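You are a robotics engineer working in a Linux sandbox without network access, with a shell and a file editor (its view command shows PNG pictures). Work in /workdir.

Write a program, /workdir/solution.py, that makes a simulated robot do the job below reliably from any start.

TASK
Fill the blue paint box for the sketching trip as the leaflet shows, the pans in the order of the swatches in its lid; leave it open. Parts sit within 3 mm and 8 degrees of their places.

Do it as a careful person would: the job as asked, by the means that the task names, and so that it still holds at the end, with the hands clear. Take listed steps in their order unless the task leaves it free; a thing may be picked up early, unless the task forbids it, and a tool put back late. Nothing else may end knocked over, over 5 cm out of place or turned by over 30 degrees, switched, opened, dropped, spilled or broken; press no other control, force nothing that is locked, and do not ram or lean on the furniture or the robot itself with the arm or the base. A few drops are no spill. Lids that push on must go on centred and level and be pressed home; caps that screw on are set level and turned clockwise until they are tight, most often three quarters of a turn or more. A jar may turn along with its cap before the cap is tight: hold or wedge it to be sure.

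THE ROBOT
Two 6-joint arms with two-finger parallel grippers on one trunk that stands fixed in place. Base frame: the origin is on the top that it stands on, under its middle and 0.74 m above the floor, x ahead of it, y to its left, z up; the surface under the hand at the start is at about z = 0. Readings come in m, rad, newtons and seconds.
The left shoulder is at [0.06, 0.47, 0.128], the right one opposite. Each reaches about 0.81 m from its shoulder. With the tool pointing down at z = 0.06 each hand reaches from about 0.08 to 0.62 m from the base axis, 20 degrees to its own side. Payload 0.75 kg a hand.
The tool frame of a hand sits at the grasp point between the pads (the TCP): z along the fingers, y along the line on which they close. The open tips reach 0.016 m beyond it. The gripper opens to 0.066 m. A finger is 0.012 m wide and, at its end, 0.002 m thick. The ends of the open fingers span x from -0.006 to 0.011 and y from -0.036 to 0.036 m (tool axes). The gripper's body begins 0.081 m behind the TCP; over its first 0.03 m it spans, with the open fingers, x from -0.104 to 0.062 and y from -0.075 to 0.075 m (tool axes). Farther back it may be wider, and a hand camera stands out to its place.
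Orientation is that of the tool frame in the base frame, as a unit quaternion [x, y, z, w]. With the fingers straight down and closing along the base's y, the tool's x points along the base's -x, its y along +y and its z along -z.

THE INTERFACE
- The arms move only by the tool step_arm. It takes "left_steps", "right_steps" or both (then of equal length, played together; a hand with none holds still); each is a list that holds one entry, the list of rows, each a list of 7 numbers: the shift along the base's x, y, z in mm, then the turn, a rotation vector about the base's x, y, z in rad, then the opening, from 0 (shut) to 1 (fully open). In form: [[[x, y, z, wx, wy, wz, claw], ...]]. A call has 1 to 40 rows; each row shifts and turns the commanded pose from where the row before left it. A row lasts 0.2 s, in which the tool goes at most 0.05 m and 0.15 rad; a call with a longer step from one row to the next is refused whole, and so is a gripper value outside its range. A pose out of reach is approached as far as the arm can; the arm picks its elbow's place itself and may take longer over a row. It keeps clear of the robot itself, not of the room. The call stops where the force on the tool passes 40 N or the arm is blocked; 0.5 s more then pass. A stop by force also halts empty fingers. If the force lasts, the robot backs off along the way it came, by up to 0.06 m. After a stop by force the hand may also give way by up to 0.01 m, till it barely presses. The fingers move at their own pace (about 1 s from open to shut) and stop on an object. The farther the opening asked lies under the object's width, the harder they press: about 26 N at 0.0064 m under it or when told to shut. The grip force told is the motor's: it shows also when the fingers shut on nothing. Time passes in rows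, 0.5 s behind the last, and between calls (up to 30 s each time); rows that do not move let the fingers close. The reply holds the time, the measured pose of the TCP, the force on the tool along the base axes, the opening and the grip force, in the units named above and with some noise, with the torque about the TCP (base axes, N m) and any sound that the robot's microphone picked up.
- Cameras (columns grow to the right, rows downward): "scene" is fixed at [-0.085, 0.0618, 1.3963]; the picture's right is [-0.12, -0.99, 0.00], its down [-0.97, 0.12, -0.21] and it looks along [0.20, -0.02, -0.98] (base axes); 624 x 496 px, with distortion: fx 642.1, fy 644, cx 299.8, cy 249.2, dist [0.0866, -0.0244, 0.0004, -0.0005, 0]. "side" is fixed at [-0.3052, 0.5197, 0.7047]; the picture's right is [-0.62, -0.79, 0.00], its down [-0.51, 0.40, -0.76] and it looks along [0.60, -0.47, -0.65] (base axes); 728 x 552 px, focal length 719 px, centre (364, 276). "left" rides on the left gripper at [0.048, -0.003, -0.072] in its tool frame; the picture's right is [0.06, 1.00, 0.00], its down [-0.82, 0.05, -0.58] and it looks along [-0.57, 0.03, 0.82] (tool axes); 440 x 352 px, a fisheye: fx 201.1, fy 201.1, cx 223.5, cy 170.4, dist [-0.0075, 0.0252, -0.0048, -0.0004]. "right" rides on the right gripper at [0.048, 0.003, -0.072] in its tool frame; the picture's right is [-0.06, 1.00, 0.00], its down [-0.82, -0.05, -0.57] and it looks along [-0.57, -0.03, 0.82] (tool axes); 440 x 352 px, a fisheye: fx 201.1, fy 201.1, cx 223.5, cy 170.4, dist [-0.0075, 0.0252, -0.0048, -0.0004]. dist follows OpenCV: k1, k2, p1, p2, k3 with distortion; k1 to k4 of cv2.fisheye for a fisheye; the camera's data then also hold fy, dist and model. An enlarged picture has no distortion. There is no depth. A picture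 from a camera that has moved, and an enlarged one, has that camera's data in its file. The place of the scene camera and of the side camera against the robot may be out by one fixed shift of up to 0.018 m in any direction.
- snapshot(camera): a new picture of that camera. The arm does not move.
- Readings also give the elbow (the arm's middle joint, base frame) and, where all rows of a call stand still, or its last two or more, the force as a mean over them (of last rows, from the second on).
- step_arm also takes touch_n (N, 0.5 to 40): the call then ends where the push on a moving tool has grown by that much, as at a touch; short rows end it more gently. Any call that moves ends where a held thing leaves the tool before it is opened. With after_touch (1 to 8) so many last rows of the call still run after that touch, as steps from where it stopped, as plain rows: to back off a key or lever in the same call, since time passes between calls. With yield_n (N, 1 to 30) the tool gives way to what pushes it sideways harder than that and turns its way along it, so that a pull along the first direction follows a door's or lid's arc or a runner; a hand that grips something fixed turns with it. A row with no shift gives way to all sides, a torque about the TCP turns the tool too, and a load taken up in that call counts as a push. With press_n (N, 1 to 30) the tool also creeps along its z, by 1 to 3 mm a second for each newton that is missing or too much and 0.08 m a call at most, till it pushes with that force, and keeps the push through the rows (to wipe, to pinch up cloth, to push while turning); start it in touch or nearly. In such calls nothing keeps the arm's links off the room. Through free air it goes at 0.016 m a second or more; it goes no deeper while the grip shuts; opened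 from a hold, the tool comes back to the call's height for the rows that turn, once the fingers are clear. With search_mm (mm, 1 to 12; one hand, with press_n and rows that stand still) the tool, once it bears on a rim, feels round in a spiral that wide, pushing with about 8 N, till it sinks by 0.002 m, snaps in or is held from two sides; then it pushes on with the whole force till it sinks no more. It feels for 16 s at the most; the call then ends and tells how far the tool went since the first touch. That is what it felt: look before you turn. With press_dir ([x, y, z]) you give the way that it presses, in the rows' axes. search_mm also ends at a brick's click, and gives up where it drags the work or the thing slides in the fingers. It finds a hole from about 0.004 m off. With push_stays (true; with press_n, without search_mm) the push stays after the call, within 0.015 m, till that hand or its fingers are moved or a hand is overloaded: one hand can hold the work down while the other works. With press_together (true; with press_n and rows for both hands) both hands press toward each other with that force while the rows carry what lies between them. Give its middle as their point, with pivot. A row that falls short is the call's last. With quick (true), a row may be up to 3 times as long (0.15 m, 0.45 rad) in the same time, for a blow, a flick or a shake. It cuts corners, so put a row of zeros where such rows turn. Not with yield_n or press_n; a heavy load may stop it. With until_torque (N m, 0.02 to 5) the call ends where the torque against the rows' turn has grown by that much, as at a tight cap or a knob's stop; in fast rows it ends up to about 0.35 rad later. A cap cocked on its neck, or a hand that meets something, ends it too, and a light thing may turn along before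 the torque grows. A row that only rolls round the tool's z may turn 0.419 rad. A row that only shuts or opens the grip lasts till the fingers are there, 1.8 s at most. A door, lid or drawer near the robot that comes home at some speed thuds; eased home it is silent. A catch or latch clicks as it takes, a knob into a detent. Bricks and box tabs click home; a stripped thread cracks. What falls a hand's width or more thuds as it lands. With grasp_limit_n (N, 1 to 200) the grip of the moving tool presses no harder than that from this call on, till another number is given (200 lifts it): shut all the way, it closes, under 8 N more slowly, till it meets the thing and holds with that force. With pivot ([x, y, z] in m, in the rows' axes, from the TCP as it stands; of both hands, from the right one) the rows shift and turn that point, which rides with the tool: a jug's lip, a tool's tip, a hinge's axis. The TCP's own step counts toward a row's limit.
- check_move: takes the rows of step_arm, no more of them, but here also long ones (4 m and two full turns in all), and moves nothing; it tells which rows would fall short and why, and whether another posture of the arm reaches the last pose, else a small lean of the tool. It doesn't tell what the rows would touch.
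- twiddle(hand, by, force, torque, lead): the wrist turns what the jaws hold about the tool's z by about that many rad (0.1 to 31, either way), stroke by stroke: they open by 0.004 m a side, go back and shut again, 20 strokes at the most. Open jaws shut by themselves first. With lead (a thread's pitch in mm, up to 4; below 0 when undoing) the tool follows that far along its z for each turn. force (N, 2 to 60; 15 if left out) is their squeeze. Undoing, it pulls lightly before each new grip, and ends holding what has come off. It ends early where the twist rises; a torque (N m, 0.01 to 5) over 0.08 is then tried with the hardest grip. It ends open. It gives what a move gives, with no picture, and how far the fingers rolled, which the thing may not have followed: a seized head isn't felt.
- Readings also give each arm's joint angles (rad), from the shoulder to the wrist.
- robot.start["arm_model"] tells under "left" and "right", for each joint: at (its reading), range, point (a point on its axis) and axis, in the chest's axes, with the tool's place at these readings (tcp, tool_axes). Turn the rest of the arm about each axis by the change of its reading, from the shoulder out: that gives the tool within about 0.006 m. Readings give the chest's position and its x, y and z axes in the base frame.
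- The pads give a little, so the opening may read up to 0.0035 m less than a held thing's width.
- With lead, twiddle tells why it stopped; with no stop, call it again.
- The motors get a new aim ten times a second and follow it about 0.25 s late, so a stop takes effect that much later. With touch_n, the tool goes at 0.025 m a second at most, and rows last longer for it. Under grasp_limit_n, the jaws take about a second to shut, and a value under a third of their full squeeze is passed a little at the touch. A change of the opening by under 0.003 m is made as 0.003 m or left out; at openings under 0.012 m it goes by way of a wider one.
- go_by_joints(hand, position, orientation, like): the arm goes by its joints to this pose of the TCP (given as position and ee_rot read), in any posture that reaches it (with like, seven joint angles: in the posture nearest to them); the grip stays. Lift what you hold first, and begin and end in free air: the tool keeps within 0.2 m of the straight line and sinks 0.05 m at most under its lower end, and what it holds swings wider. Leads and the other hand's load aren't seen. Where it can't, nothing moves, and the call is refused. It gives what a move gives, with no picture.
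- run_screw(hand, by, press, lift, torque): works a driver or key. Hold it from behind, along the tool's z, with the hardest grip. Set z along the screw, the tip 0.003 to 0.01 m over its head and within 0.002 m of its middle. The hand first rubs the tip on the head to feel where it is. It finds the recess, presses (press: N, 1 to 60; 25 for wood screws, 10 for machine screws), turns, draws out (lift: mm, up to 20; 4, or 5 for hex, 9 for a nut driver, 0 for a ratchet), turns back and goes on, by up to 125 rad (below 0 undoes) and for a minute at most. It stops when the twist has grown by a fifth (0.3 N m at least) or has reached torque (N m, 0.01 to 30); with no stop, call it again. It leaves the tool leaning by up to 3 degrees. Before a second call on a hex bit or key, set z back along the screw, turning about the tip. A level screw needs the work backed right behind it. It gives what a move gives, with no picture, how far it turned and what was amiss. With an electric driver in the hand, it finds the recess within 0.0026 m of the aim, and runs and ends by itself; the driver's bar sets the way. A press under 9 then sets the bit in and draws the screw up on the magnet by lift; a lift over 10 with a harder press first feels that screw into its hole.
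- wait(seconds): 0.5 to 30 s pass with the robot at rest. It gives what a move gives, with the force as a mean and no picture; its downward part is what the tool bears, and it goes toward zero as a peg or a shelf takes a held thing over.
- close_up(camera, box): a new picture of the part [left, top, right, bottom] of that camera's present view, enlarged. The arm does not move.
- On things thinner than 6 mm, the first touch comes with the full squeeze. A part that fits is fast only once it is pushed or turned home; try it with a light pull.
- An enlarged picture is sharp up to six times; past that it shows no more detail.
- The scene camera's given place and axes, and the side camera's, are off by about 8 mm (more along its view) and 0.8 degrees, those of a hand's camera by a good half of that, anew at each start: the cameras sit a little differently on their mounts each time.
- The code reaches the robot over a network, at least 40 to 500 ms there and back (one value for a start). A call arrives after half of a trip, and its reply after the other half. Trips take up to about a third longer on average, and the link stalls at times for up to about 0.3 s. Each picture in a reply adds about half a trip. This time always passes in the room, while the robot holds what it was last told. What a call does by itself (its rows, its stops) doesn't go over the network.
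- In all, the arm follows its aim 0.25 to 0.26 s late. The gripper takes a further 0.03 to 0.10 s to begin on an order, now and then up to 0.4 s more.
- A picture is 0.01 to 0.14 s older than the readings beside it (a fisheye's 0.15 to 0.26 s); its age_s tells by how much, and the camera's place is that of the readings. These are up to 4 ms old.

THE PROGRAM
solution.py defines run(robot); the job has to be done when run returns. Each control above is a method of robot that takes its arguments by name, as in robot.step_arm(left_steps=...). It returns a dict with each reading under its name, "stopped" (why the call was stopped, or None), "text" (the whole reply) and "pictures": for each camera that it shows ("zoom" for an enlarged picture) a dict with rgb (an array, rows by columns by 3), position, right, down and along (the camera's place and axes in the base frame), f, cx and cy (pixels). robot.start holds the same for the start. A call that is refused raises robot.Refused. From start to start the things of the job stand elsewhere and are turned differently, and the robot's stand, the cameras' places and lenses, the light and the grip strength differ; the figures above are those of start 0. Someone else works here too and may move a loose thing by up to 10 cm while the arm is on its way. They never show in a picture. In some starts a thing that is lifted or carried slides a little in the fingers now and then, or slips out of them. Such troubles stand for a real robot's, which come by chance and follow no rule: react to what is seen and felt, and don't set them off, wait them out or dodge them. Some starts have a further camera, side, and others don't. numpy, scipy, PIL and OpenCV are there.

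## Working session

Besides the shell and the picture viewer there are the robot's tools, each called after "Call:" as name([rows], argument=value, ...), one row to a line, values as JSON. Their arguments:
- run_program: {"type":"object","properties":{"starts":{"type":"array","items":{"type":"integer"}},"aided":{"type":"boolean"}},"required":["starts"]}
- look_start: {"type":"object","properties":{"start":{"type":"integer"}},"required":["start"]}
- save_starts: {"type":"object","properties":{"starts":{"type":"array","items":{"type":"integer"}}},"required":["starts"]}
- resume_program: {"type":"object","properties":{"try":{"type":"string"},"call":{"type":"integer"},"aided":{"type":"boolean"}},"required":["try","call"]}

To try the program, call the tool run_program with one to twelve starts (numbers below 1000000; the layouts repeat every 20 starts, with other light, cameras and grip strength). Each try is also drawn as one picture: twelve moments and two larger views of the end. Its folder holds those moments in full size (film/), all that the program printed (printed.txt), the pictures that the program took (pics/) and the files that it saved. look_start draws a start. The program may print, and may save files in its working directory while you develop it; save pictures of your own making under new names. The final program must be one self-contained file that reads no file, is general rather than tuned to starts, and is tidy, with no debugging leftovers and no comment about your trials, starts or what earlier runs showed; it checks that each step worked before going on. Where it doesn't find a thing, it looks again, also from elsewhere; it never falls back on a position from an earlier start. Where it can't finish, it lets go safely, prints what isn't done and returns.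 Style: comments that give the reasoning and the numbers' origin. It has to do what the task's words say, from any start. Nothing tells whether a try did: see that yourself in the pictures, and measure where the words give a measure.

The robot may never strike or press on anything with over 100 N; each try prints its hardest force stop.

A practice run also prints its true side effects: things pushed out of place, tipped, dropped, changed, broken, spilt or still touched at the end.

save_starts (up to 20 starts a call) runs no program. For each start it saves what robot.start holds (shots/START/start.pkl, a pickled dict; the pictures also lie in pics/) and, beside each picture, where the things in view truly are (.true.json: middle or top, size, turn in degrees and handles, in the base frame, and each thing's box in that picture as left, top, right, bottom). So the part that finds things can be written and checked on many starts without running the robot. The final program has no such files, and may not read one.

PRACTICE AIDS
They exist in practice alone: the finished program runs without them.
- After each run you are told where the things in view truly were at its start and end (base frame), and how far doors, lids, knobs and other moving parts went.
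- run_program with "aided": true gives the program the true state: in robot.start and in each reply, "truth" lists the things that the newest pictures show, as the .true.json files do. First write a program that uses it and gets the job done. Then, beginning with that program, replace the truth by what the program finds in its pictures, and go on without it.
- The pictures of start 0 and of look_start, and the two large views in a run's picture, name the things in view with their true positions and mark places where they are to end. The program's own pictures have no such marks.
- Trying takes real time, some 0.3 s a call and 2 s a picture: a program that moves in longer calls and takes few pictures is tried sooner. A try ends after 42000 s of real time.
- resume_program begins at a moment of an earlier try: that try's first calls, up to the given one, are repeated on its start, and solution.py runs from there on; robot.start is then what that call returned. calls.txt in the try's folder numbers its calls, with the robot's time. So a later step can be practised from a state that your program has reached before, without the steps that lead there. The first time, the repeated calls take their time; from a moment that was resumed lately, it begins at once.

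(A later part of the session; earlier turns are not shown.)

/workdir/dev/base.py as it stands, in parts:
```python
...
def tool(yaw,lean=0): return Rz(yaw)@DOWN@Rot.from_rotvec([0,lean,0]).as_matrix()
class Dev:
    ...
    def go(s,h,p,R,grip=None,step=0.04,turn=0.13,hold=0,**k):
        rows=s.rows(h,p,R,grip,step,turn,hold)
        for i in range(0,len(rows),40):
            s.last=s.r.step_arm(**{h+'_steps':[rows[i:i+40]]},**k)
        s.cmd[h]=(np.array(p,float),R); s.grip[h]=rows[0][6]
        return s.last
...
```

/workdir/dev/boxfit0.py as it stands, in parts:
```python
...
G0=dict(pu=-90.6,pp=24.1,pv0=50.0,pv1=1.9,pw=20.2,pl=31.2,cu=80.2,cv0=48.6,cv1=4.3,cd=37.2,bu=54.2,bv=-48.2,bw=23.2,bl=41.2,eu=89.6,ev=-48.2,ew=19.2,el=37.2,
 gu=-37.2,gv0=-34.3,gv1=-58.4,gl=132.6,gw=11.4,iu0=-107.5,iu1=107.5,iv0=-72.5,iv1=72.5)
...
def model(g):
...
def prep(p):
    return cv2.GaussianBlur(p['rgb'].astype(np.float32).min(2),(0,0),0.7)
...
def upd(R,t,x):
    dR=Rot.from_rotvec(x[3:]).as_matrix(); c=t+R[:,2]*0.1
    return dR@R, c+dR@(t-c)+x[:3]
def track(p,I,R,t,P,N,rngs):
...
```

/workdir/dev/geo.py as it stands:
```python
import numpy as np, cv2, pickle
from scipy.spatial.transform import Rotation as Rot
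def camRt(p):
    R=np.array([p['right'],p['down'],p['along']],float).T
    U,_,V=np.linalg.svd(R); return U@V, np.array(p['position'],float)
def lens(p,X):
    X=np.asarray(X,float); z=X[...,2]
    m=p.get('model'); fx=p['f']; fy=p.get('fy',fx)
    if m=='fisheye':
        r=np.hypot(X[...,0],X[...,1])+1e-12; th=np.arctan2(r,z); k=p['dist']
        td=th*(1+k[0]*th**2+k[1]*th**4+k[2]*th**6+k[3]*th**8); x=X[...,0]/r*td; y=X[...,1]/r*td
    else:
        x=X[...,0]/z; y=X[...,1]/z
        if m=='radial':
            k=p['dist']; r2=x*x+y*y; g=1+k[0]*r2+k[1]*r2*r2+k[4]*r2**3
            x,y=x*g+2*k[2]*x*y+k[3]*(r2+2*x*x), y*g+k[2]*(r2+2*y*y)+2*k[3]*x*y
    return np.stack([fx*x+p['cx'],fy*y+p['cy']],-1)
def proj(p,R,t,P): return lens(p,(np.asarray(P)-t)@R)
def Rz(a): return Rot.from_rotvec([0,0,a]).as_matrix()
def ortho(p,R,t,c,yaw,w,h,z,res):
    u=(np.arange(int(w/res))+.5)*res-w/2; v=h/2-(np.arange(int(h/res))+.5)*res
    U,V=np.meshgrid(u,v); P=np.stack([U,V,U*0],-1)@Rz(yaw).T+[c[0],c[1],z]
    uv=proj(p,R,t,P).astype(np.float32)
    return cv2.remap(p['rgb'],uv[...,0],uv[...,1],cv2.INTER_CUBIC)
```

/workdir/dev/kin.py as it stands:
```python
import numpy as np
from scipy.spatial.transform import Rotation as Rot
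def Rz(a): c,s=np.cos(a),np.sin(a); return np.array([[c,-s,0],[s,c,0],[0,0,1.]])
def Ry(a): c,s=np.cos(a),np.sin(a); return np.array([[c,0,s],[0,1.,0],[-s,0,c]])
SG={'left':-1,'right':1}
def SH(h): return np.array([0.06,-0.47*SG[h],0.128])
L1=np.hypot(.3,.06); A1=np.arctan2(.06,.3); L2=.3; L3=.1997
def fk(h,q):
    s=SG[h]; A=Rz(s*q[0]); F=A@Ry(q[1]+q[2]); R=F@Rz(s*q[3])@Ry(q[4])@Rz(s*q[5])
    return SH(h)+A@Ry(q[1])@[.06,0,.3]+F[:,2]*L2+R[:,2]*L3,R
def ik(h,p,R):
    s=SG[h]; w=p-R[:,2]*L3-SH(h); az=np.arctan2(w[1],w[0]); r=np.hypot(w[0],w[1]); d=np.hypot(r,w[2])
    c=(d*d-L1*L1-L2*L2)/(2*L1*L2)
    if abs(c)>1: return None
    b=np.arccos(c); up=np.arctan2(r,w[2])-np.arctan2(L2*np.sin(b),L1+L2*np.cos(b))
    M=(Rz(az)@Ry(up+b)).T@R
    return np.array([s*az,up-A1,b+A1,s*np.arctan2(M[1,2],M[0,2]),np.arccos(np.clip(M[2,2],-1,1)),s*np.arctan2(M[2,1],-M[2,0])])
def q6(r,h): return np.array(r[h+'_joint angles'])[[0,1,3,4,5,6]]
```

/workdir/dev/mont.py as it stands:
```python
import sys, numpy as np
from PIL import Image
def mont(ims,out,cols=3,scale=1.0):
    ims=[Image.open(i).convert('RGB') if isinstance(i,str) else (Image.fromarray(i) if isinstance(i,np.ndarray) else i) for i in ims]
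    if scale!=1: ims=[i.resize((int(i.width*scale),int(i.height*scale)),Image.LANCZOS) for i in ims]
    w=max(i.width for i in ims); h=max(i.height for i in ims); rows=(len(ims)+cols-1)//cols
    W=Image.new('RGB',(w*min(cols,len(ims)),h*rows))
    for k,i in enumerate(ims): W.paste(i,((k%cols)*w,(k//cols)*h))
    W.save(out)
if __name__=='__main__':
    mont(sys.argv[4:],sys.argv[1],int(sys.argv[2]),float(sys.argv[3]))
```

```bash
cd /workdir/dev && python3 -c "import matplotlib; print(matplotlib.__version__)"; cat > a4.py <<'EOF'
from boxfit0 import *
from kin import *
import matplotlib; matplotlib.use('Agg'); import matplotlib.pyplot as plt
T=pickle.load(open('../runs/006_start0/T.pkl','rb')); h='left'
def fine(q,p):
    p0,R=fk(h,q); J=np.stack([(fk(h,q+e*1e-5)[0]-p0)/1e-5 for e in np.eye(6)],1)
    return q+J.T@np.linalg.solve(J@J.T+np.eye(3)*0.1**2,np.array(p)-p0-OFF)
OFF=np.mean([np.array(t[3])-fk(h,t[2])[0] for t in T],0); print(OFF)
fig,ax=plt.subplots(2,3,figsize=(14,9))
for j in range(6):
    S=[t for t in T if t[0]==j]; c=np.array([t[1] for t in S]); m=np.array([fine(t[2],t[3]) for t in S])
    a=ax.flat[j]; a.plot((c[:,j]-c[-1,j])*1e3,(m[:,j]-c[-1,j])*1e3,'.-'); a.grid(); a.set_title(f'{j} others ptp {np.round(np.ptp(m,axis=0)*1e3,1)}',fontsize=8)
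plt.tight_layout(); plt.savefig('m.png',dpi=80)
EOF
python3 a4.py
```

```text
Traceback (most recent call last):
  File "<string>", line 1, in <module>
    import matplotlib; print(matplotlib.__version__)
    ^^^^^^^^^^^^^^^^^
ModuleNotFoundError: No module named 'matplotlib'
Traceback (most recent call last):
  File "/workdir/dev/a4.py", line 3, in <module>
    import matplotlib; matplotlib.use('Agg'); import matplotlib.pyplot as plt
    ^^^^^^^^^^^^^^^^^
ModuleNotFoundError: No module named 'matplotlib'
```

```bash
cd /workdir/dev && cat > plot.py <<'EOF'
import numpy as np, cv2
COL=[(200,0,0),(0,130,0),(0,0,220),(180,120,0),(150,0,150),(0,150,150)]
def plot(series,title='',w=440,h=380,line=True):
    im=np.full((h,w,3),255,np.uint8); X=np.concatenate([np.asarray(s[0],float) for s in series]); Y=np.concatenate([np.asarray(s[1],float) for s in series])
    x0,x1,y0,y1=np.nanmin(X),np.nanmax(X)+1e-9,np.nanmin(Y),np.nanmax(Y)+1e-9
    f=lambda x,y:(int(45+(x-x0)/(x1-x0)*(w-55)),int(h-25-(y-y0)/(y1-y0)*(h-50)))
    def ticks(a,b):
        s=10**np.floor(np.log10((b-a)/2)); s*=[k for k in(1,2,5,10) if (b-a)/(s*k)<11][0]; return np.arange(np.ceil(a/s)*s,b,s)
    for t in ticks(x0,x1): cv2.line(im,f(t,y0),f(t,y1),(225,)*3); cv2.putText(im,f'{t:.4g}',(f(t,y0)[0]-8,h-8),0,.35,(0,0,0))
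    for t in ticks(y0,y1): cv2.line(im,f(x0,t),f(x1,t),(225,)*3); cv2.putText(im,f'{t:.4g}',(2,f(x0,t)[1]+3),0,.35,(0,0,0))
    for k,(xs,ys) in enumerate(series):
        P=[f(x,y) for x,y in zip(xs,ys) if np.isfinite(y)]
        if line: cv2.polylines(im,[np.array(P)],False,COL[k%6],1,cv2.LINE_AA)
        for p in P: cv2.circle(im,p,2,COL[k%6],-1)
    cv2.putText(im,title,(5,14),0,.4,(0,0,0)); return im
EOF
cat > a4.py <<'EOF'
from boxfit0 import *
from kin import *
from plot import plot
from mont import mont
T=pickle.load(open('../runs/006_start0/T.pkl','rb')); h='left'
def fine(q,p):
    p0,R=fk(h,q); J=np.stack([(fk(h,q+e*1e-5)[0]-p0)/1e-5 for e in np.eye(6)],1)
    return q+J.T@np.linalg.solve(J@J.T+np.eye(3)*0.1**2,np.array(p)-p0-OFF)
OFF=np.mean([np.array(t[3])-fk(h,t[2])[0] for t in T],0); print(OFF)
ims=[]
for j in range(6):
    S=[t for t in T if t[0]==j]; c=np.array([t[1] for t in S]); m=np.array([fine(t[2],t[3]) for t in S])
    ims.append(plot([((c[:,j]-c[-1,j])*1e3,(m[:,j]-c[-1,j])*1e3)],f'{j} ptp {np.round(np.ptp(m,axis=0)*1e3,1)}'))
mont(ims,'m.png',3)
EOF
python3 a4.py
```

```text
[-0.00024004  0.00023589  0.00015423]
```

View /workdir/dev/m.png

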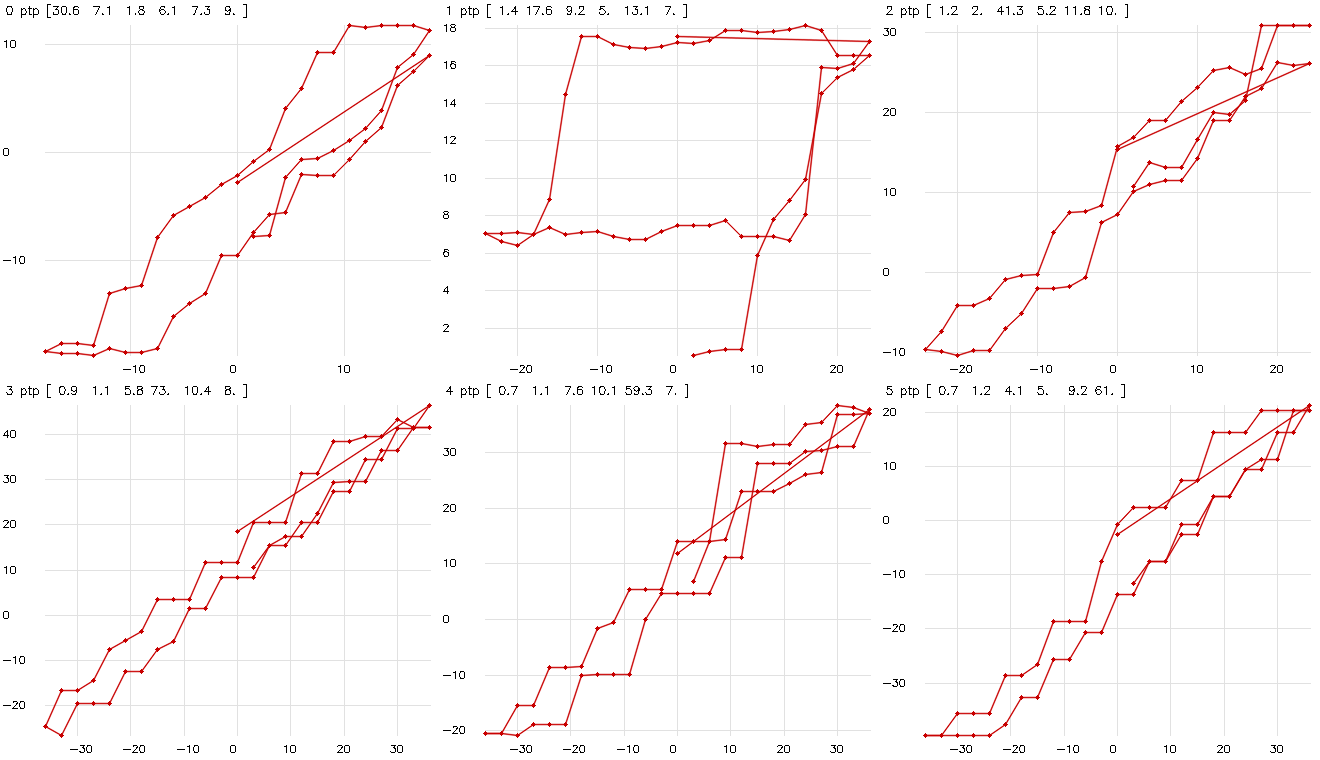

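```bash
cd /workdir/dev && cat > a5.py <<'EOF'
from boxfit0 import *
from kin import *
from plot import plot
from mont import mont
T=pickle.load(open('../runs/006_start0/T.pkl','rb')); h='left'
def jac(q):
    p0,R=fk(h,q); J=[]
    for e in np.eye(6):
        p,R1=fk(h,q+e*1e-5); J.append(np.r_[p-p0,Rot.from_matrix(R1@R.T).as_rotvec()]/1e-5)
    return np.array(J).T
c=np.array([t[1] for t in T]); m=np.array([t[2] for t in T]); tau=np.array([jac(t[2]).T@np.r_[t[5],t[6]] for t in T])
ims=[]; n=np.arange(len(T))
for j in range(6):
    ims.append(plot([(n,(c[:,j]-c[-1,j])*1e3),(n,(m[:,j]-c[-1,j])*1e3)],f'{j} cmd, meas',w=760,h=210))
    ims.append(plot([((c[:,j]-m[:,j])*1e3,tau[:,j])],f'{j} tau vs err',w=500,h=210,line=False))
mont(ims,'m.png',2)
EOF
python3 a5.py
```

```text
(no output)
```

View /workdir/dev/m.png

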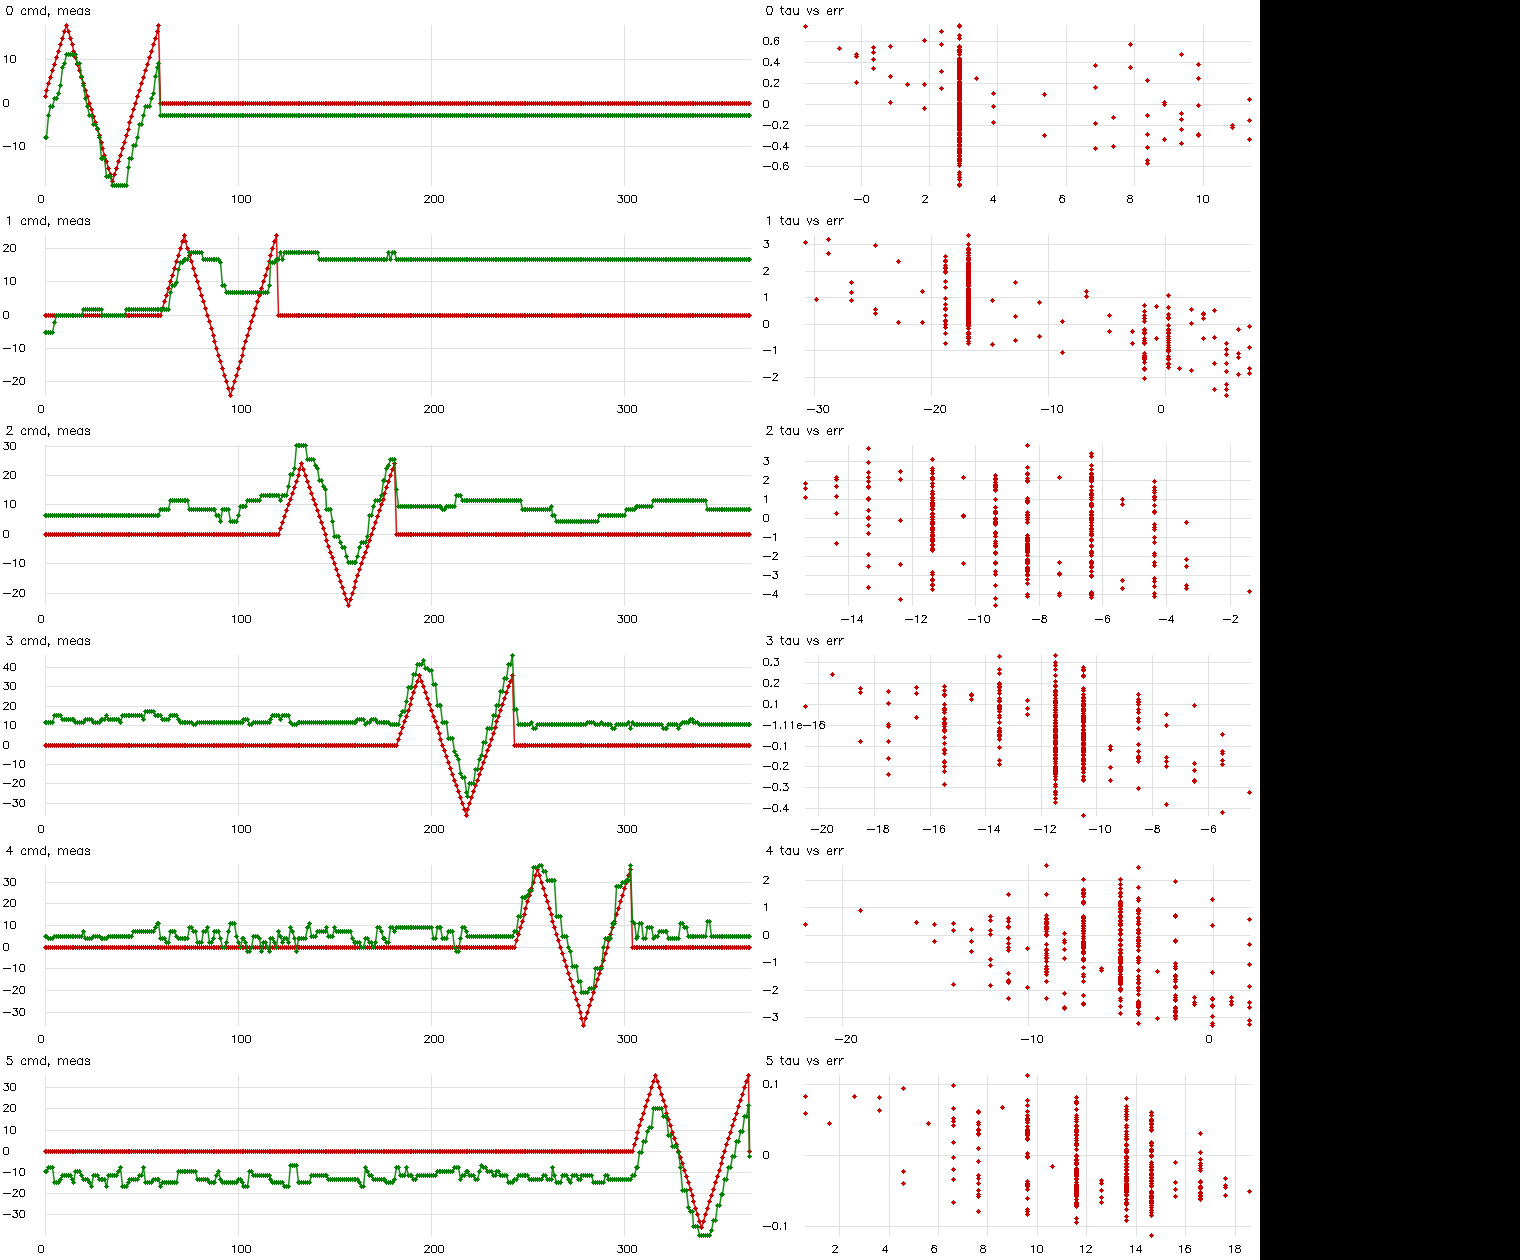

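```bash
cd /workdir/dev && sed -i "s/^G0=dict.*/G0=dict(pu=-90.,pp=24.,pv0=50.0,pv1=2.,pw=20.06,pl=31.06,cu=80.,cv0=48.,cv1=4.,cd=37.26,bu=54.,bv=-48.,bw=23.4,bl=41.4,eu=89.,ev=-48.,ew=19.4,el=37.4,/; s/^ gu=.*/ gu=-37.,gv0=-34.,gv1=-58.,gl=132.3,gw=11.6,iu0=-107.,iu1=107.,iv0=-72.,iv1=72.)/" boxfit0.py && cat > a6.py <<'EOF'
from boxfit0 import *
from kin import *
from plot import plot
from mont import mont
np.set_printoptions(precision=1,suppress=True,linewidth=170)
T=pickle.load(open('../runs/006_start0/T.pkl','rb')); h='left'
for t in T[310:335]: print((t[1]-T[-1][1])*1e3,(t[2]-T[-1][1])*1e3,(np.array(t[3])-fk(h,t[1])[0])*1e3,(np.array(t[3])-fk(h,t[2])[0])*1e3,t[5],t[6])
L=pickle.load(open('../runs/006_start0/log.pkl','rb'))['log']
P,N,ID=model(G0)
Rb=Rz(np.radians(-89)+.01); tb=np.array([.314,-.035,.016]); x=np.array([-.003,-.002,.001,.04,-.03,-.07]); rs=np.random.RandomState(0)
D=[]; dR=None
for e in L:
    p=e['pic']; R0,t0=camRt(p); I=prep(p); tcp=t0+R0@[0,0,.1]
    if dR is None:
        best=None
        for k in range(60):
            R,t=upd(R0,t0,x+rs.randn(6)*[.004,.004,.004,.01,.01,.01]); o=track(p,I,Rb.T@R,Rb.T@(t-tb),P[::2],N[::2],[14,10,8,6,4,3,2])
            if best is None or o[2]>best[2]: best=o
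        R,t=best[:2]
    else: R=Rb.T@R0@dR; t=Rb.T@(t0+R0@dt-tb)
    o=track(p,I,R,t,P,N,[6,4,3,2,2]); Rt=Rb@o[0]; tt=Rb@o[1]+tb; dR=R0.T@Rt; dt=R0.T@(tt-t0)
    D.append(np.r_[e['tag'],(tt+Rt@[0,0,.1]-tcp)*1e3,Rot.from_matrix(Rt@R0.T).as_rotvec()*1e3,o[2],(tcp-(lambda a:a[0])(fk(h,q6(e['read'],h))))*1e3])
D=np.array(D); print(D[:,7].min()); D[:,1:7]-=D[:,1:7].mean(0)
mont([plot([(D[:,0],D[:,k]) for k in(1,2,3)],'true-read mm',w=900,h=300),plot([(D[:,0],D[:,k]) for k in(4,5,6)],'mrad',w=900,h=300)],'m.png',1)
EOF
python3 a6.py
```

```text
[ 0.  0.  0.  0.  0. 18.] [-2.9 16.8  9.4 10.5  4.   4.4] [ -3.    4.1 -11.8] [-0.2  0.6 -0.2] [9.5, -15.2, -1.2] [0.28, 0.13, -0.06]
[ 0.  0.  0.  0.  0. 21.] [-2.9 16.8  9.4 10.5  4.   4.4] [ -3.    4.1 -11.8] [-0.2  0.6 -0.2] [7.9, -11.1, -2.6] [0.21, 0.06, -0.06]
[ 0.  0.  0.  0.  0. 24.] [-2.9 16.8  9.4 10.5  9.   9.4] [ -3.7   4.8 -12. ] [-0.3  0.5 -0.3] [0.6, -1.7, -3.8] [-0.24, -0.2, 0.0]
[ 0.  0.  0.  0.  0. 27.] [-2.9 16.8  9.4 10.5  9.  11.4] [ -3.6   4.8 -12. ] [-0.2  0.5 -0.3] [1.1, -1.8, -3.9] [-0.15, -0.19, -0.01]
[ 0.  0.  0.  0.  0. 30.] [-2.9 16.8  9.4 10.5  9.  11.4] [ -3.6   4.8 -12. ] [-0.2  0.5 -0.3] [1.3, -2.6, -5.3] [-0.18, -0.15, -0.02]
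[ 0.  0.  0.  0.  0. 33.] [-2.9 16.8 11.4 10.5  4.  20.4] [ -3.2   4.3 -12.1] [-0.1  0.3  0.1] [4.4, -6.8, -3.8] [-0.13, -0.2, 0.0]
[ 0.  0.  0.  0.  0. 36.] [-2.9 16.8 11.4 10.5  5.  20.4] [ -3.6   4.7 -12.2] [-0.4  0.6  0.1] [1.3, -3.4, -3.9] [-0.22, -0.24, 0.04]
[ 0.  0.  0.  0.  0. 33.] [-2.9 16.8 11.4 10.5  5.  20.4] [ -3.6   4.7 -12.2] [-0.4  0.6  0.1] [1.8, -2.9, -3.7] [-0.27, -0.24, 0.0]
[ 0.  0.  0.  0.  0. 30.] [-2.9 16.8 11.4 10.5  7.  20.4] [ -3.6   4.8 -12.2] [-0.1  0.4  0.1] [0.1, -0.8, -5.0] [-0.21, -0.2, 0.0]
[ 0.  0.  0.  0.  0. 27.] [-2.9 16.8 11.4 10.5  7.  20.4] [ -3.6   4.8 -12.2] [-0.1  0.4  0.1] [-0.1, -1.5, -4.4] [-0.2, -0.19, 0.02]
[ 0.  0.  0.  0.  0. 24.] [-2.9 16.8 11.4  8.5  7.  16.4] [ -3.5   4.9 -12.2] [-0.3  0.2  0.2] [0.7, -0.2, -5.6] [-0.26, -0.1, 0.07]
[ 0.  0.  0.  0.  0. 21.] [-2.9 16.8 11.4  8.5  7.  16.4] [ -3.5   4.9 -12.2] [-0.3  0.2  0.2] [0.2, -1.3, -5.2] [-0.29, -0.09, 0.12]
[ 0.  0.  0.  0.  0. 18.] [-2.9 16.8 11.4  8.5  7.  16.4] [ -3.5   4.9 -12.2] [-0.3  0.2  0.2] [0.1, -0.5, -4.9] [-0.29, -0.09, 0.07]
[ 0.  0.  0.  0.  0. 15.] [-2.9 16.8 11.4 10.5  4.   7.4] [ -3.1   4.  -12.2] [0. 0. 0.] [8.0, -12.1, -1.6] [0.3, 0.06, -0.05]
[ 0.  0.  0.  0.  0. 12.] [-2.9 16.8 11.4 10.5  4.   7.4] [ -3.1   4.  -12.2] [0. 0. 0.] [8.8, -11.9, -2.4] [0.3, 0.11, -0.05]
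[0. 0. 0. 0. 0. 9.] [-2.9 16.8 11.4 10.5  4.   2.4] [ -3.    4.1 -12.2] [0.1 0.1 0. ] [7.2, -10.7, -3.1] [-0.07, 0.07, 0.09]
[0. 0. 0. 0. 0. 6.] [-2.9 16.8 11.4 10.5  4.   2.4] [ -3.    4.1 -12.2] [0.1 0.1 0. ] [6.9, -11.4, -2.0] [-0.07, 0.09, 0.05]
[0. 0. 0. 0. 0. 3.] [-2.9 16.8 11.4 10.5  4.   2.4] [ -3.    4.1 -12.2] [0.1 0.1 0. ] [7.7, -11.3, -2.4] [-0.03, 0.09, 0.07]
[0. 0. 0. 0. 0. 0.] [-2.9 16.8 11.4  8.5  4.  -0.6] [ -2.8   4.2 -12.2] [0.  0.  0.1] [7.3, -10.8, -2.8] [-0.07, 0.07, 0.05]
[ 0.  0.  0.  0.  0. -3.] [-2.9 16.8 11.4 10.5 11.  -7.6] [ -4.1   5.4 -12.2] [-0.2  0.3  0.2] [-2.0, 2.6, -4.6] [-0.15, -0.26, 0.01]
[ 0.  0.  0.  0.  0. -6.] [ -2.9  16.8  11.4  11.5  11.  -18.6] [ -4.2   5.2 -12.1] [-0.1  0.2  0.3] [1.4, -2.2, -3.8] [0.3, 0.07, -0.08]
[ 0.  0.  0.  0.  0. -9.] [ -2.9  16.8  11.4  11.5   9.  -18.6] [ -4.1   4.9 -12. ] [-0.2  0.2  0.3] [5.3, -6.9, -2.8] [0.32, 0.08, -0.06]
[  0.   0.   0.   0.   0. -12.] [ -2.9  16.8  11.4  11.5   9.  -18.6] [ -4.1   4.9 -12. ] [-0.2  0.2  0.3] [5.0, -5.7, -1.4] [0.35, 0.09, -0.06]
[  0.   0.   0.   0.   0. -15.] [ -2.9  16.8  11.4  11.5   5.  -26.6] [ -3.8   4.2 -11.9] [-0.4  0.2  0.3] [7.8, -11.1, -1.3] [0.26, 0.11, -0.08]
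[  0.   0.   0.   0.   0. -18.] [ -2.9  16.8  11.4  13.5   5.  -28.6] [ -3.7   4.  -11.9] [-0.   0.2  0.3] [8.1, -12.0, -1.7] [0.27, 0.04, -0.03]
496.0
```

View /workdir/dev/m.png

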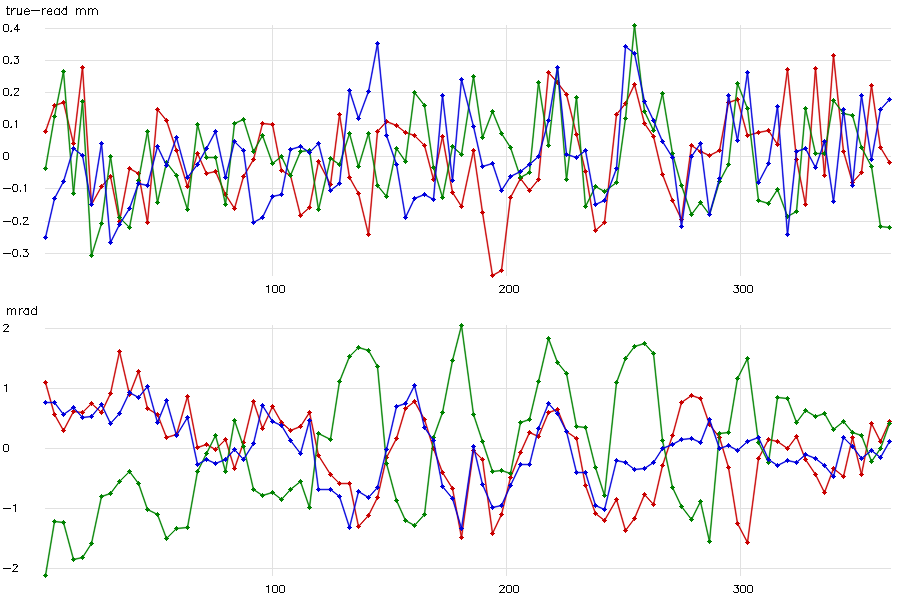

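```bash
cd /workdir
cat dev/base.py dev/kin.py > solution.py; cat >> solution.py <<'EOF'
def run(robot):
    np.set_printoptions(precision=1,suppress=True,linewidth=170)
    d=Dev(robot)
    d.go('right',[0.26,-0.35,0.28],tool(0))
    h='left'
    p0=np.array([0.33,0.02,0.07]); R0=tool(-1.57,-0.2)
    d.go(h,p0+[0,0,.08],R0); d.go(h,p0,R0,hold=2)
    q0=ik(h,p0,R0); T=[]
    def rec(tag,r):
        T.append((tag,d.cmd[h][0].copy(),q6(r,h),r[h+'_position'],r['time']))
        print(tag,(d.cmd[h][0]-p0)*1e3,(np.array(r[h+'_position'])-p0)*1e3,(q6(r,h)-q0)*1e3,r[h+'_wrist_force'],r['time'])
    def step(tag,dp,n=1,hold=0,**k):
        p=d.cmd[h][0]+np.array(dp)*1e-3
        rec(tag,d.go(h,p,R0,step=np.linalg.norm(dp)*1e-3/n+1e-12,hold=hold,**k))
    for i in range(4): step('zero',[0,0,0],hold=2)
    for i in range(2): rec('wait',robot.wait(seconds=3))
    for i in range(8): step('tiny',[0.01*(-1)**i,0,0])
    for i in range(24): step('x.2',[0.2,0,0])
    for i in range(24): step('z-.5',[0,0,-.5])
    for i in range(8): step('z-2',[0,0,-2])
    for i in range(5): step('z-2n5',[0,0,-2],n=5)
    for i in range(3):
        step('up',[0,0,20]); step('dn',[0,0,-20]);
    for i in range(3):
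        step('up',[0,0,20]); step('dn10',[0,0,-20],n=10);
    pickle.dump(T,open('T.pkl','wb'))
EOF
```

```text
(no output)
```

Call:
run_program(starts=[0])

```text
start 0: the program ran to its end; ended at 116 s after 90 calls; force stops 0; side effects: fb box is still touched; picture: runs/007_start0/film.png
truly, at the start (base frame, m): blue paint box middle [0.314, -0.035, 0.008], turned -89.0 degrees; large yellow paint pan middle [0.189, 0.063, 0.006], turned 73.0 degrees; large orange paint pan middle [0.147, 0.331, 0.006], turned 47.0 degrees; large red paint pan middle [0.251, 0.278, 0.006], turned 68.0 degrees; large pink paint pan middle [0.086, 0.253, 0.006], turned -174.0 degrees; large purple paint pan middle [0.363, 0.329, 0.006], turned 67.0 degrees; large blue paint pan middle [0.369, 0.249, 0.006], turned -129.0 degrees; large teal paint pan middle [0.278, 0.156, 0.006], turned 117.0 degrees; large green paint pan middle [0.279, 0.22, 0.006], turned 80.0 degrees; large beige paint pan middle [0.058, 0.138, 0.006], turned 64.0 degrees; large brown paint pan middle [0.464, 0.144, 0.006], turned -142.0 degrees; large grey paint pan middle [0.413, 0.291, 0.006], turned -94.0 degrees; large black paint pan middle [0.392, 0.146, 0.006], turned 129.0 degrees; little water cup middle [0.146, -0.07, 0.011], turned 39.0 degrees; little water cup middle [0.43, -0.363, 0.011], turned 175.0 degrees; blotting block middle [0.216, -0.277, 0.01], turned -99.0 degrees
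truly, at the end (base frame, m): blue paint box middle [0.314, -0.035, 0.008], turned -89.0 degrees; large yellow paint pan middle [0.189, 0.063, 0.006], turned 73.0 degrees; large orange paint pan middle [0.147, 0.331, 0.006], turned 47.0 degrees; large red paint pan middle [0.251, 0.278, 0.006], turned 68.0 degrees; large pink paint pan middle [0.086, 0.253, 0.006], turned -174.0 degrees; large purple paint pan middle [0.363, 0.329, 0.006], turned 67.0 degrees; large blue paint pan middle [0.369, 0.249, 0.006], turned -129.0 degrees; large teal paint pan middle [0.278, 0.156, 0.006], turned 117.0 degrees; large green paint pan middle [0.279, 0.22, 0.006], turned 80.0 degrees; large beige paint pan middle [0.058, 0.138, 0.006], turned 64.0 degrees; large brown paint pan middle [0.464, 0.144, 0.006], turned -142.0 degrees; large grey paint pan middle [0.413, 0.291, 0.006], turned -94.0 degrees; large black paint pan middle [0.392, 0.146, 0.006], turned 129.0 degrees; little water cup middle [0.146, -0.07, 0.011], turned 39.0 degrees; little water cup middle [0.43, -0.363, 0.011], turned 175.0 degrees; blotting block middle [0.216, -0.277, 0.01], turned -99.0 degrees
 -16. ] [  2.6   1.5 -15.2] [ -9.9  22.8  15.4  15.5 -31.  -23.6] [0.0, -1.4, 5.3] 82.3
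z-2 [  4.8   0.  -18. ] [  2.8   1.2 -16.9] [ -9.9  25.8  15.4  17.5 -35.  -23.6] [1.0, -1.3, 4.5] 83.3
z-2 [  4.8   0.  -20. ] [  2.6   1.5 -18.6] [ -9.9  25.8  20.4  17.5 -40.  -23.6] [0.5, -0.8, 3.0] 84.4
z-2 [  4.8   0.  -22. ] [  2.8   1.2 -20.7] [-11.9  30.8  22.4  17.5 -45.  -25.6] [1.0, -0.9, 4.6] 85.4
z-2 [  4.8   0.  -24. ] [  3.1   0.7 -22.5] [-11.9  34.8  22.4  17.5 -49.  -25.6] [0.0, -1.4, 5.3] 86.5
z-2 [  4.8   0.  -26. ] [  2.6   1.7 -25. ] [-11.9  34.8  29.4  18.5 -56.  -26.6] [-0.5, -0.5, 3.8] 87.5
z-2 [  4.8   0.  -28. ] [  2.7   1.4 -26.7] [-11.9  35.8  30.4  18.5 -61.  -28.6] [0.0, -1.3, 5.3] 88.6
z-2n5 [  4.8   0.  -30. ] [  2.8   1.3 -28.5] [-11.9  39.8  32.4  18.5 -65.  -28.6] [0.3, -2.1, 4.4] 90.4
z-2n5 [  4.8   0.  -32. ] [  2.6   1.7 -31.4] [-11.9  42.8  36.4  20.5 -72.  -30.6] [0.7, -1.4, 5.1] 92.3
z-2n5 [  4.8   0.  -34. ] [  2.6   1.4 -33.3] [-11.9  46.8  39.4  20.5 -77.  -30.6] [1.1, -1.2, 4.5] 94.1
z-2n5 [  4.8   0.  -36. ] [  2.8   1.4 -34.2] [-11.9  46.8  39.4  20.5 -80.  -32.6] [0.5, -2.1, 4.6] 96.0
z-2n5 [  4.8   0.  -38. ] [  3.9   1.7 -36.4] [-12.9  49.8  43.4  20.5 -87.  -32.6] [1.6, -2.5, 4.6] 97.8
up [  4.8   0.  -18. ] [  2.3   6.2 -33.3] [-16.9  49.8  29.4  20.5 -42.  -28.6] [-0.3, 1.5, -5.3] 98.9
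dn [  4.8   0.  -38. ] [  5.3   3.  -36.7] [-16.9  49.8  43.4  20.5 -85.  -32.6] [0.3, -1.0, 4.0] 100.0
up [  4.8   0.  -18. ] [  2.3   5.6 -32.6] [-16.9  49.8  27.4  20.5 -40.  -28.6] [-0.7, 0.8, -5.6] 101.0
dn [  4.8   0.  -38. ] [  4.7   3.4 -36.8] [-16.9  49.8  43.4  20.5 -82.  -30.6] [2.3, -3.6, 7.4] 102.1
up [  4.8   0.  -18. ] [  1.7   6.7 -34.2] [-16.9  49.8  30.4  20.5 -42.  -28.6] [0.1, -0.1, -6.0] 103.2
dn [  4.8   0.  -38. ] [  5.3   2.8 -36.3] [-16.9  51.8  41.4  20.5 -84.  -32.6] [1.6, -0.3, 4.4] 104.2
up [  4.8   0.  -18. ] [  1.7   6.4 -34.1] [-14.9  49.8  30.4  20.5 -44.  -26.6] [0.0, 1.0, -5.3] 105.3
dn10 [  4.8   0.  -38. ] [  4.8   3.  -36.6] [-14.9  51.8  41.4  20.5 -84.  -28.6] [2.8, -3.0, 7.9] 108.2
up [  4.8   0.  -18. ] [  1.8   6.  -33.9] [-14.9  49.8  29.4  20.5 -42.  -28.6] [0.5, 0.8, -6.3] 109.2
dn10 [  4.8   0.  -38. ] [  4.7   2.7 -36.9] [-14.9  51.8  41.4  20.5 -84.  -30.6] [4.6, -2.9, 7.6] 112.1
up [  4.8   0.  -18. ] [  1.7   6.9 -35. ] [-14.9  49.8  34.4  20.5 -44.  -28.6] [1.2, -1.4, -6.7] 113.1
dn10 [  4.8   0.  -38. ] [  5.2   2.6 -36.7] [-16.9  51.8  41.4  20.5 -85.  -33.6] [1.1, -1.3, 5.2] 115.9
```

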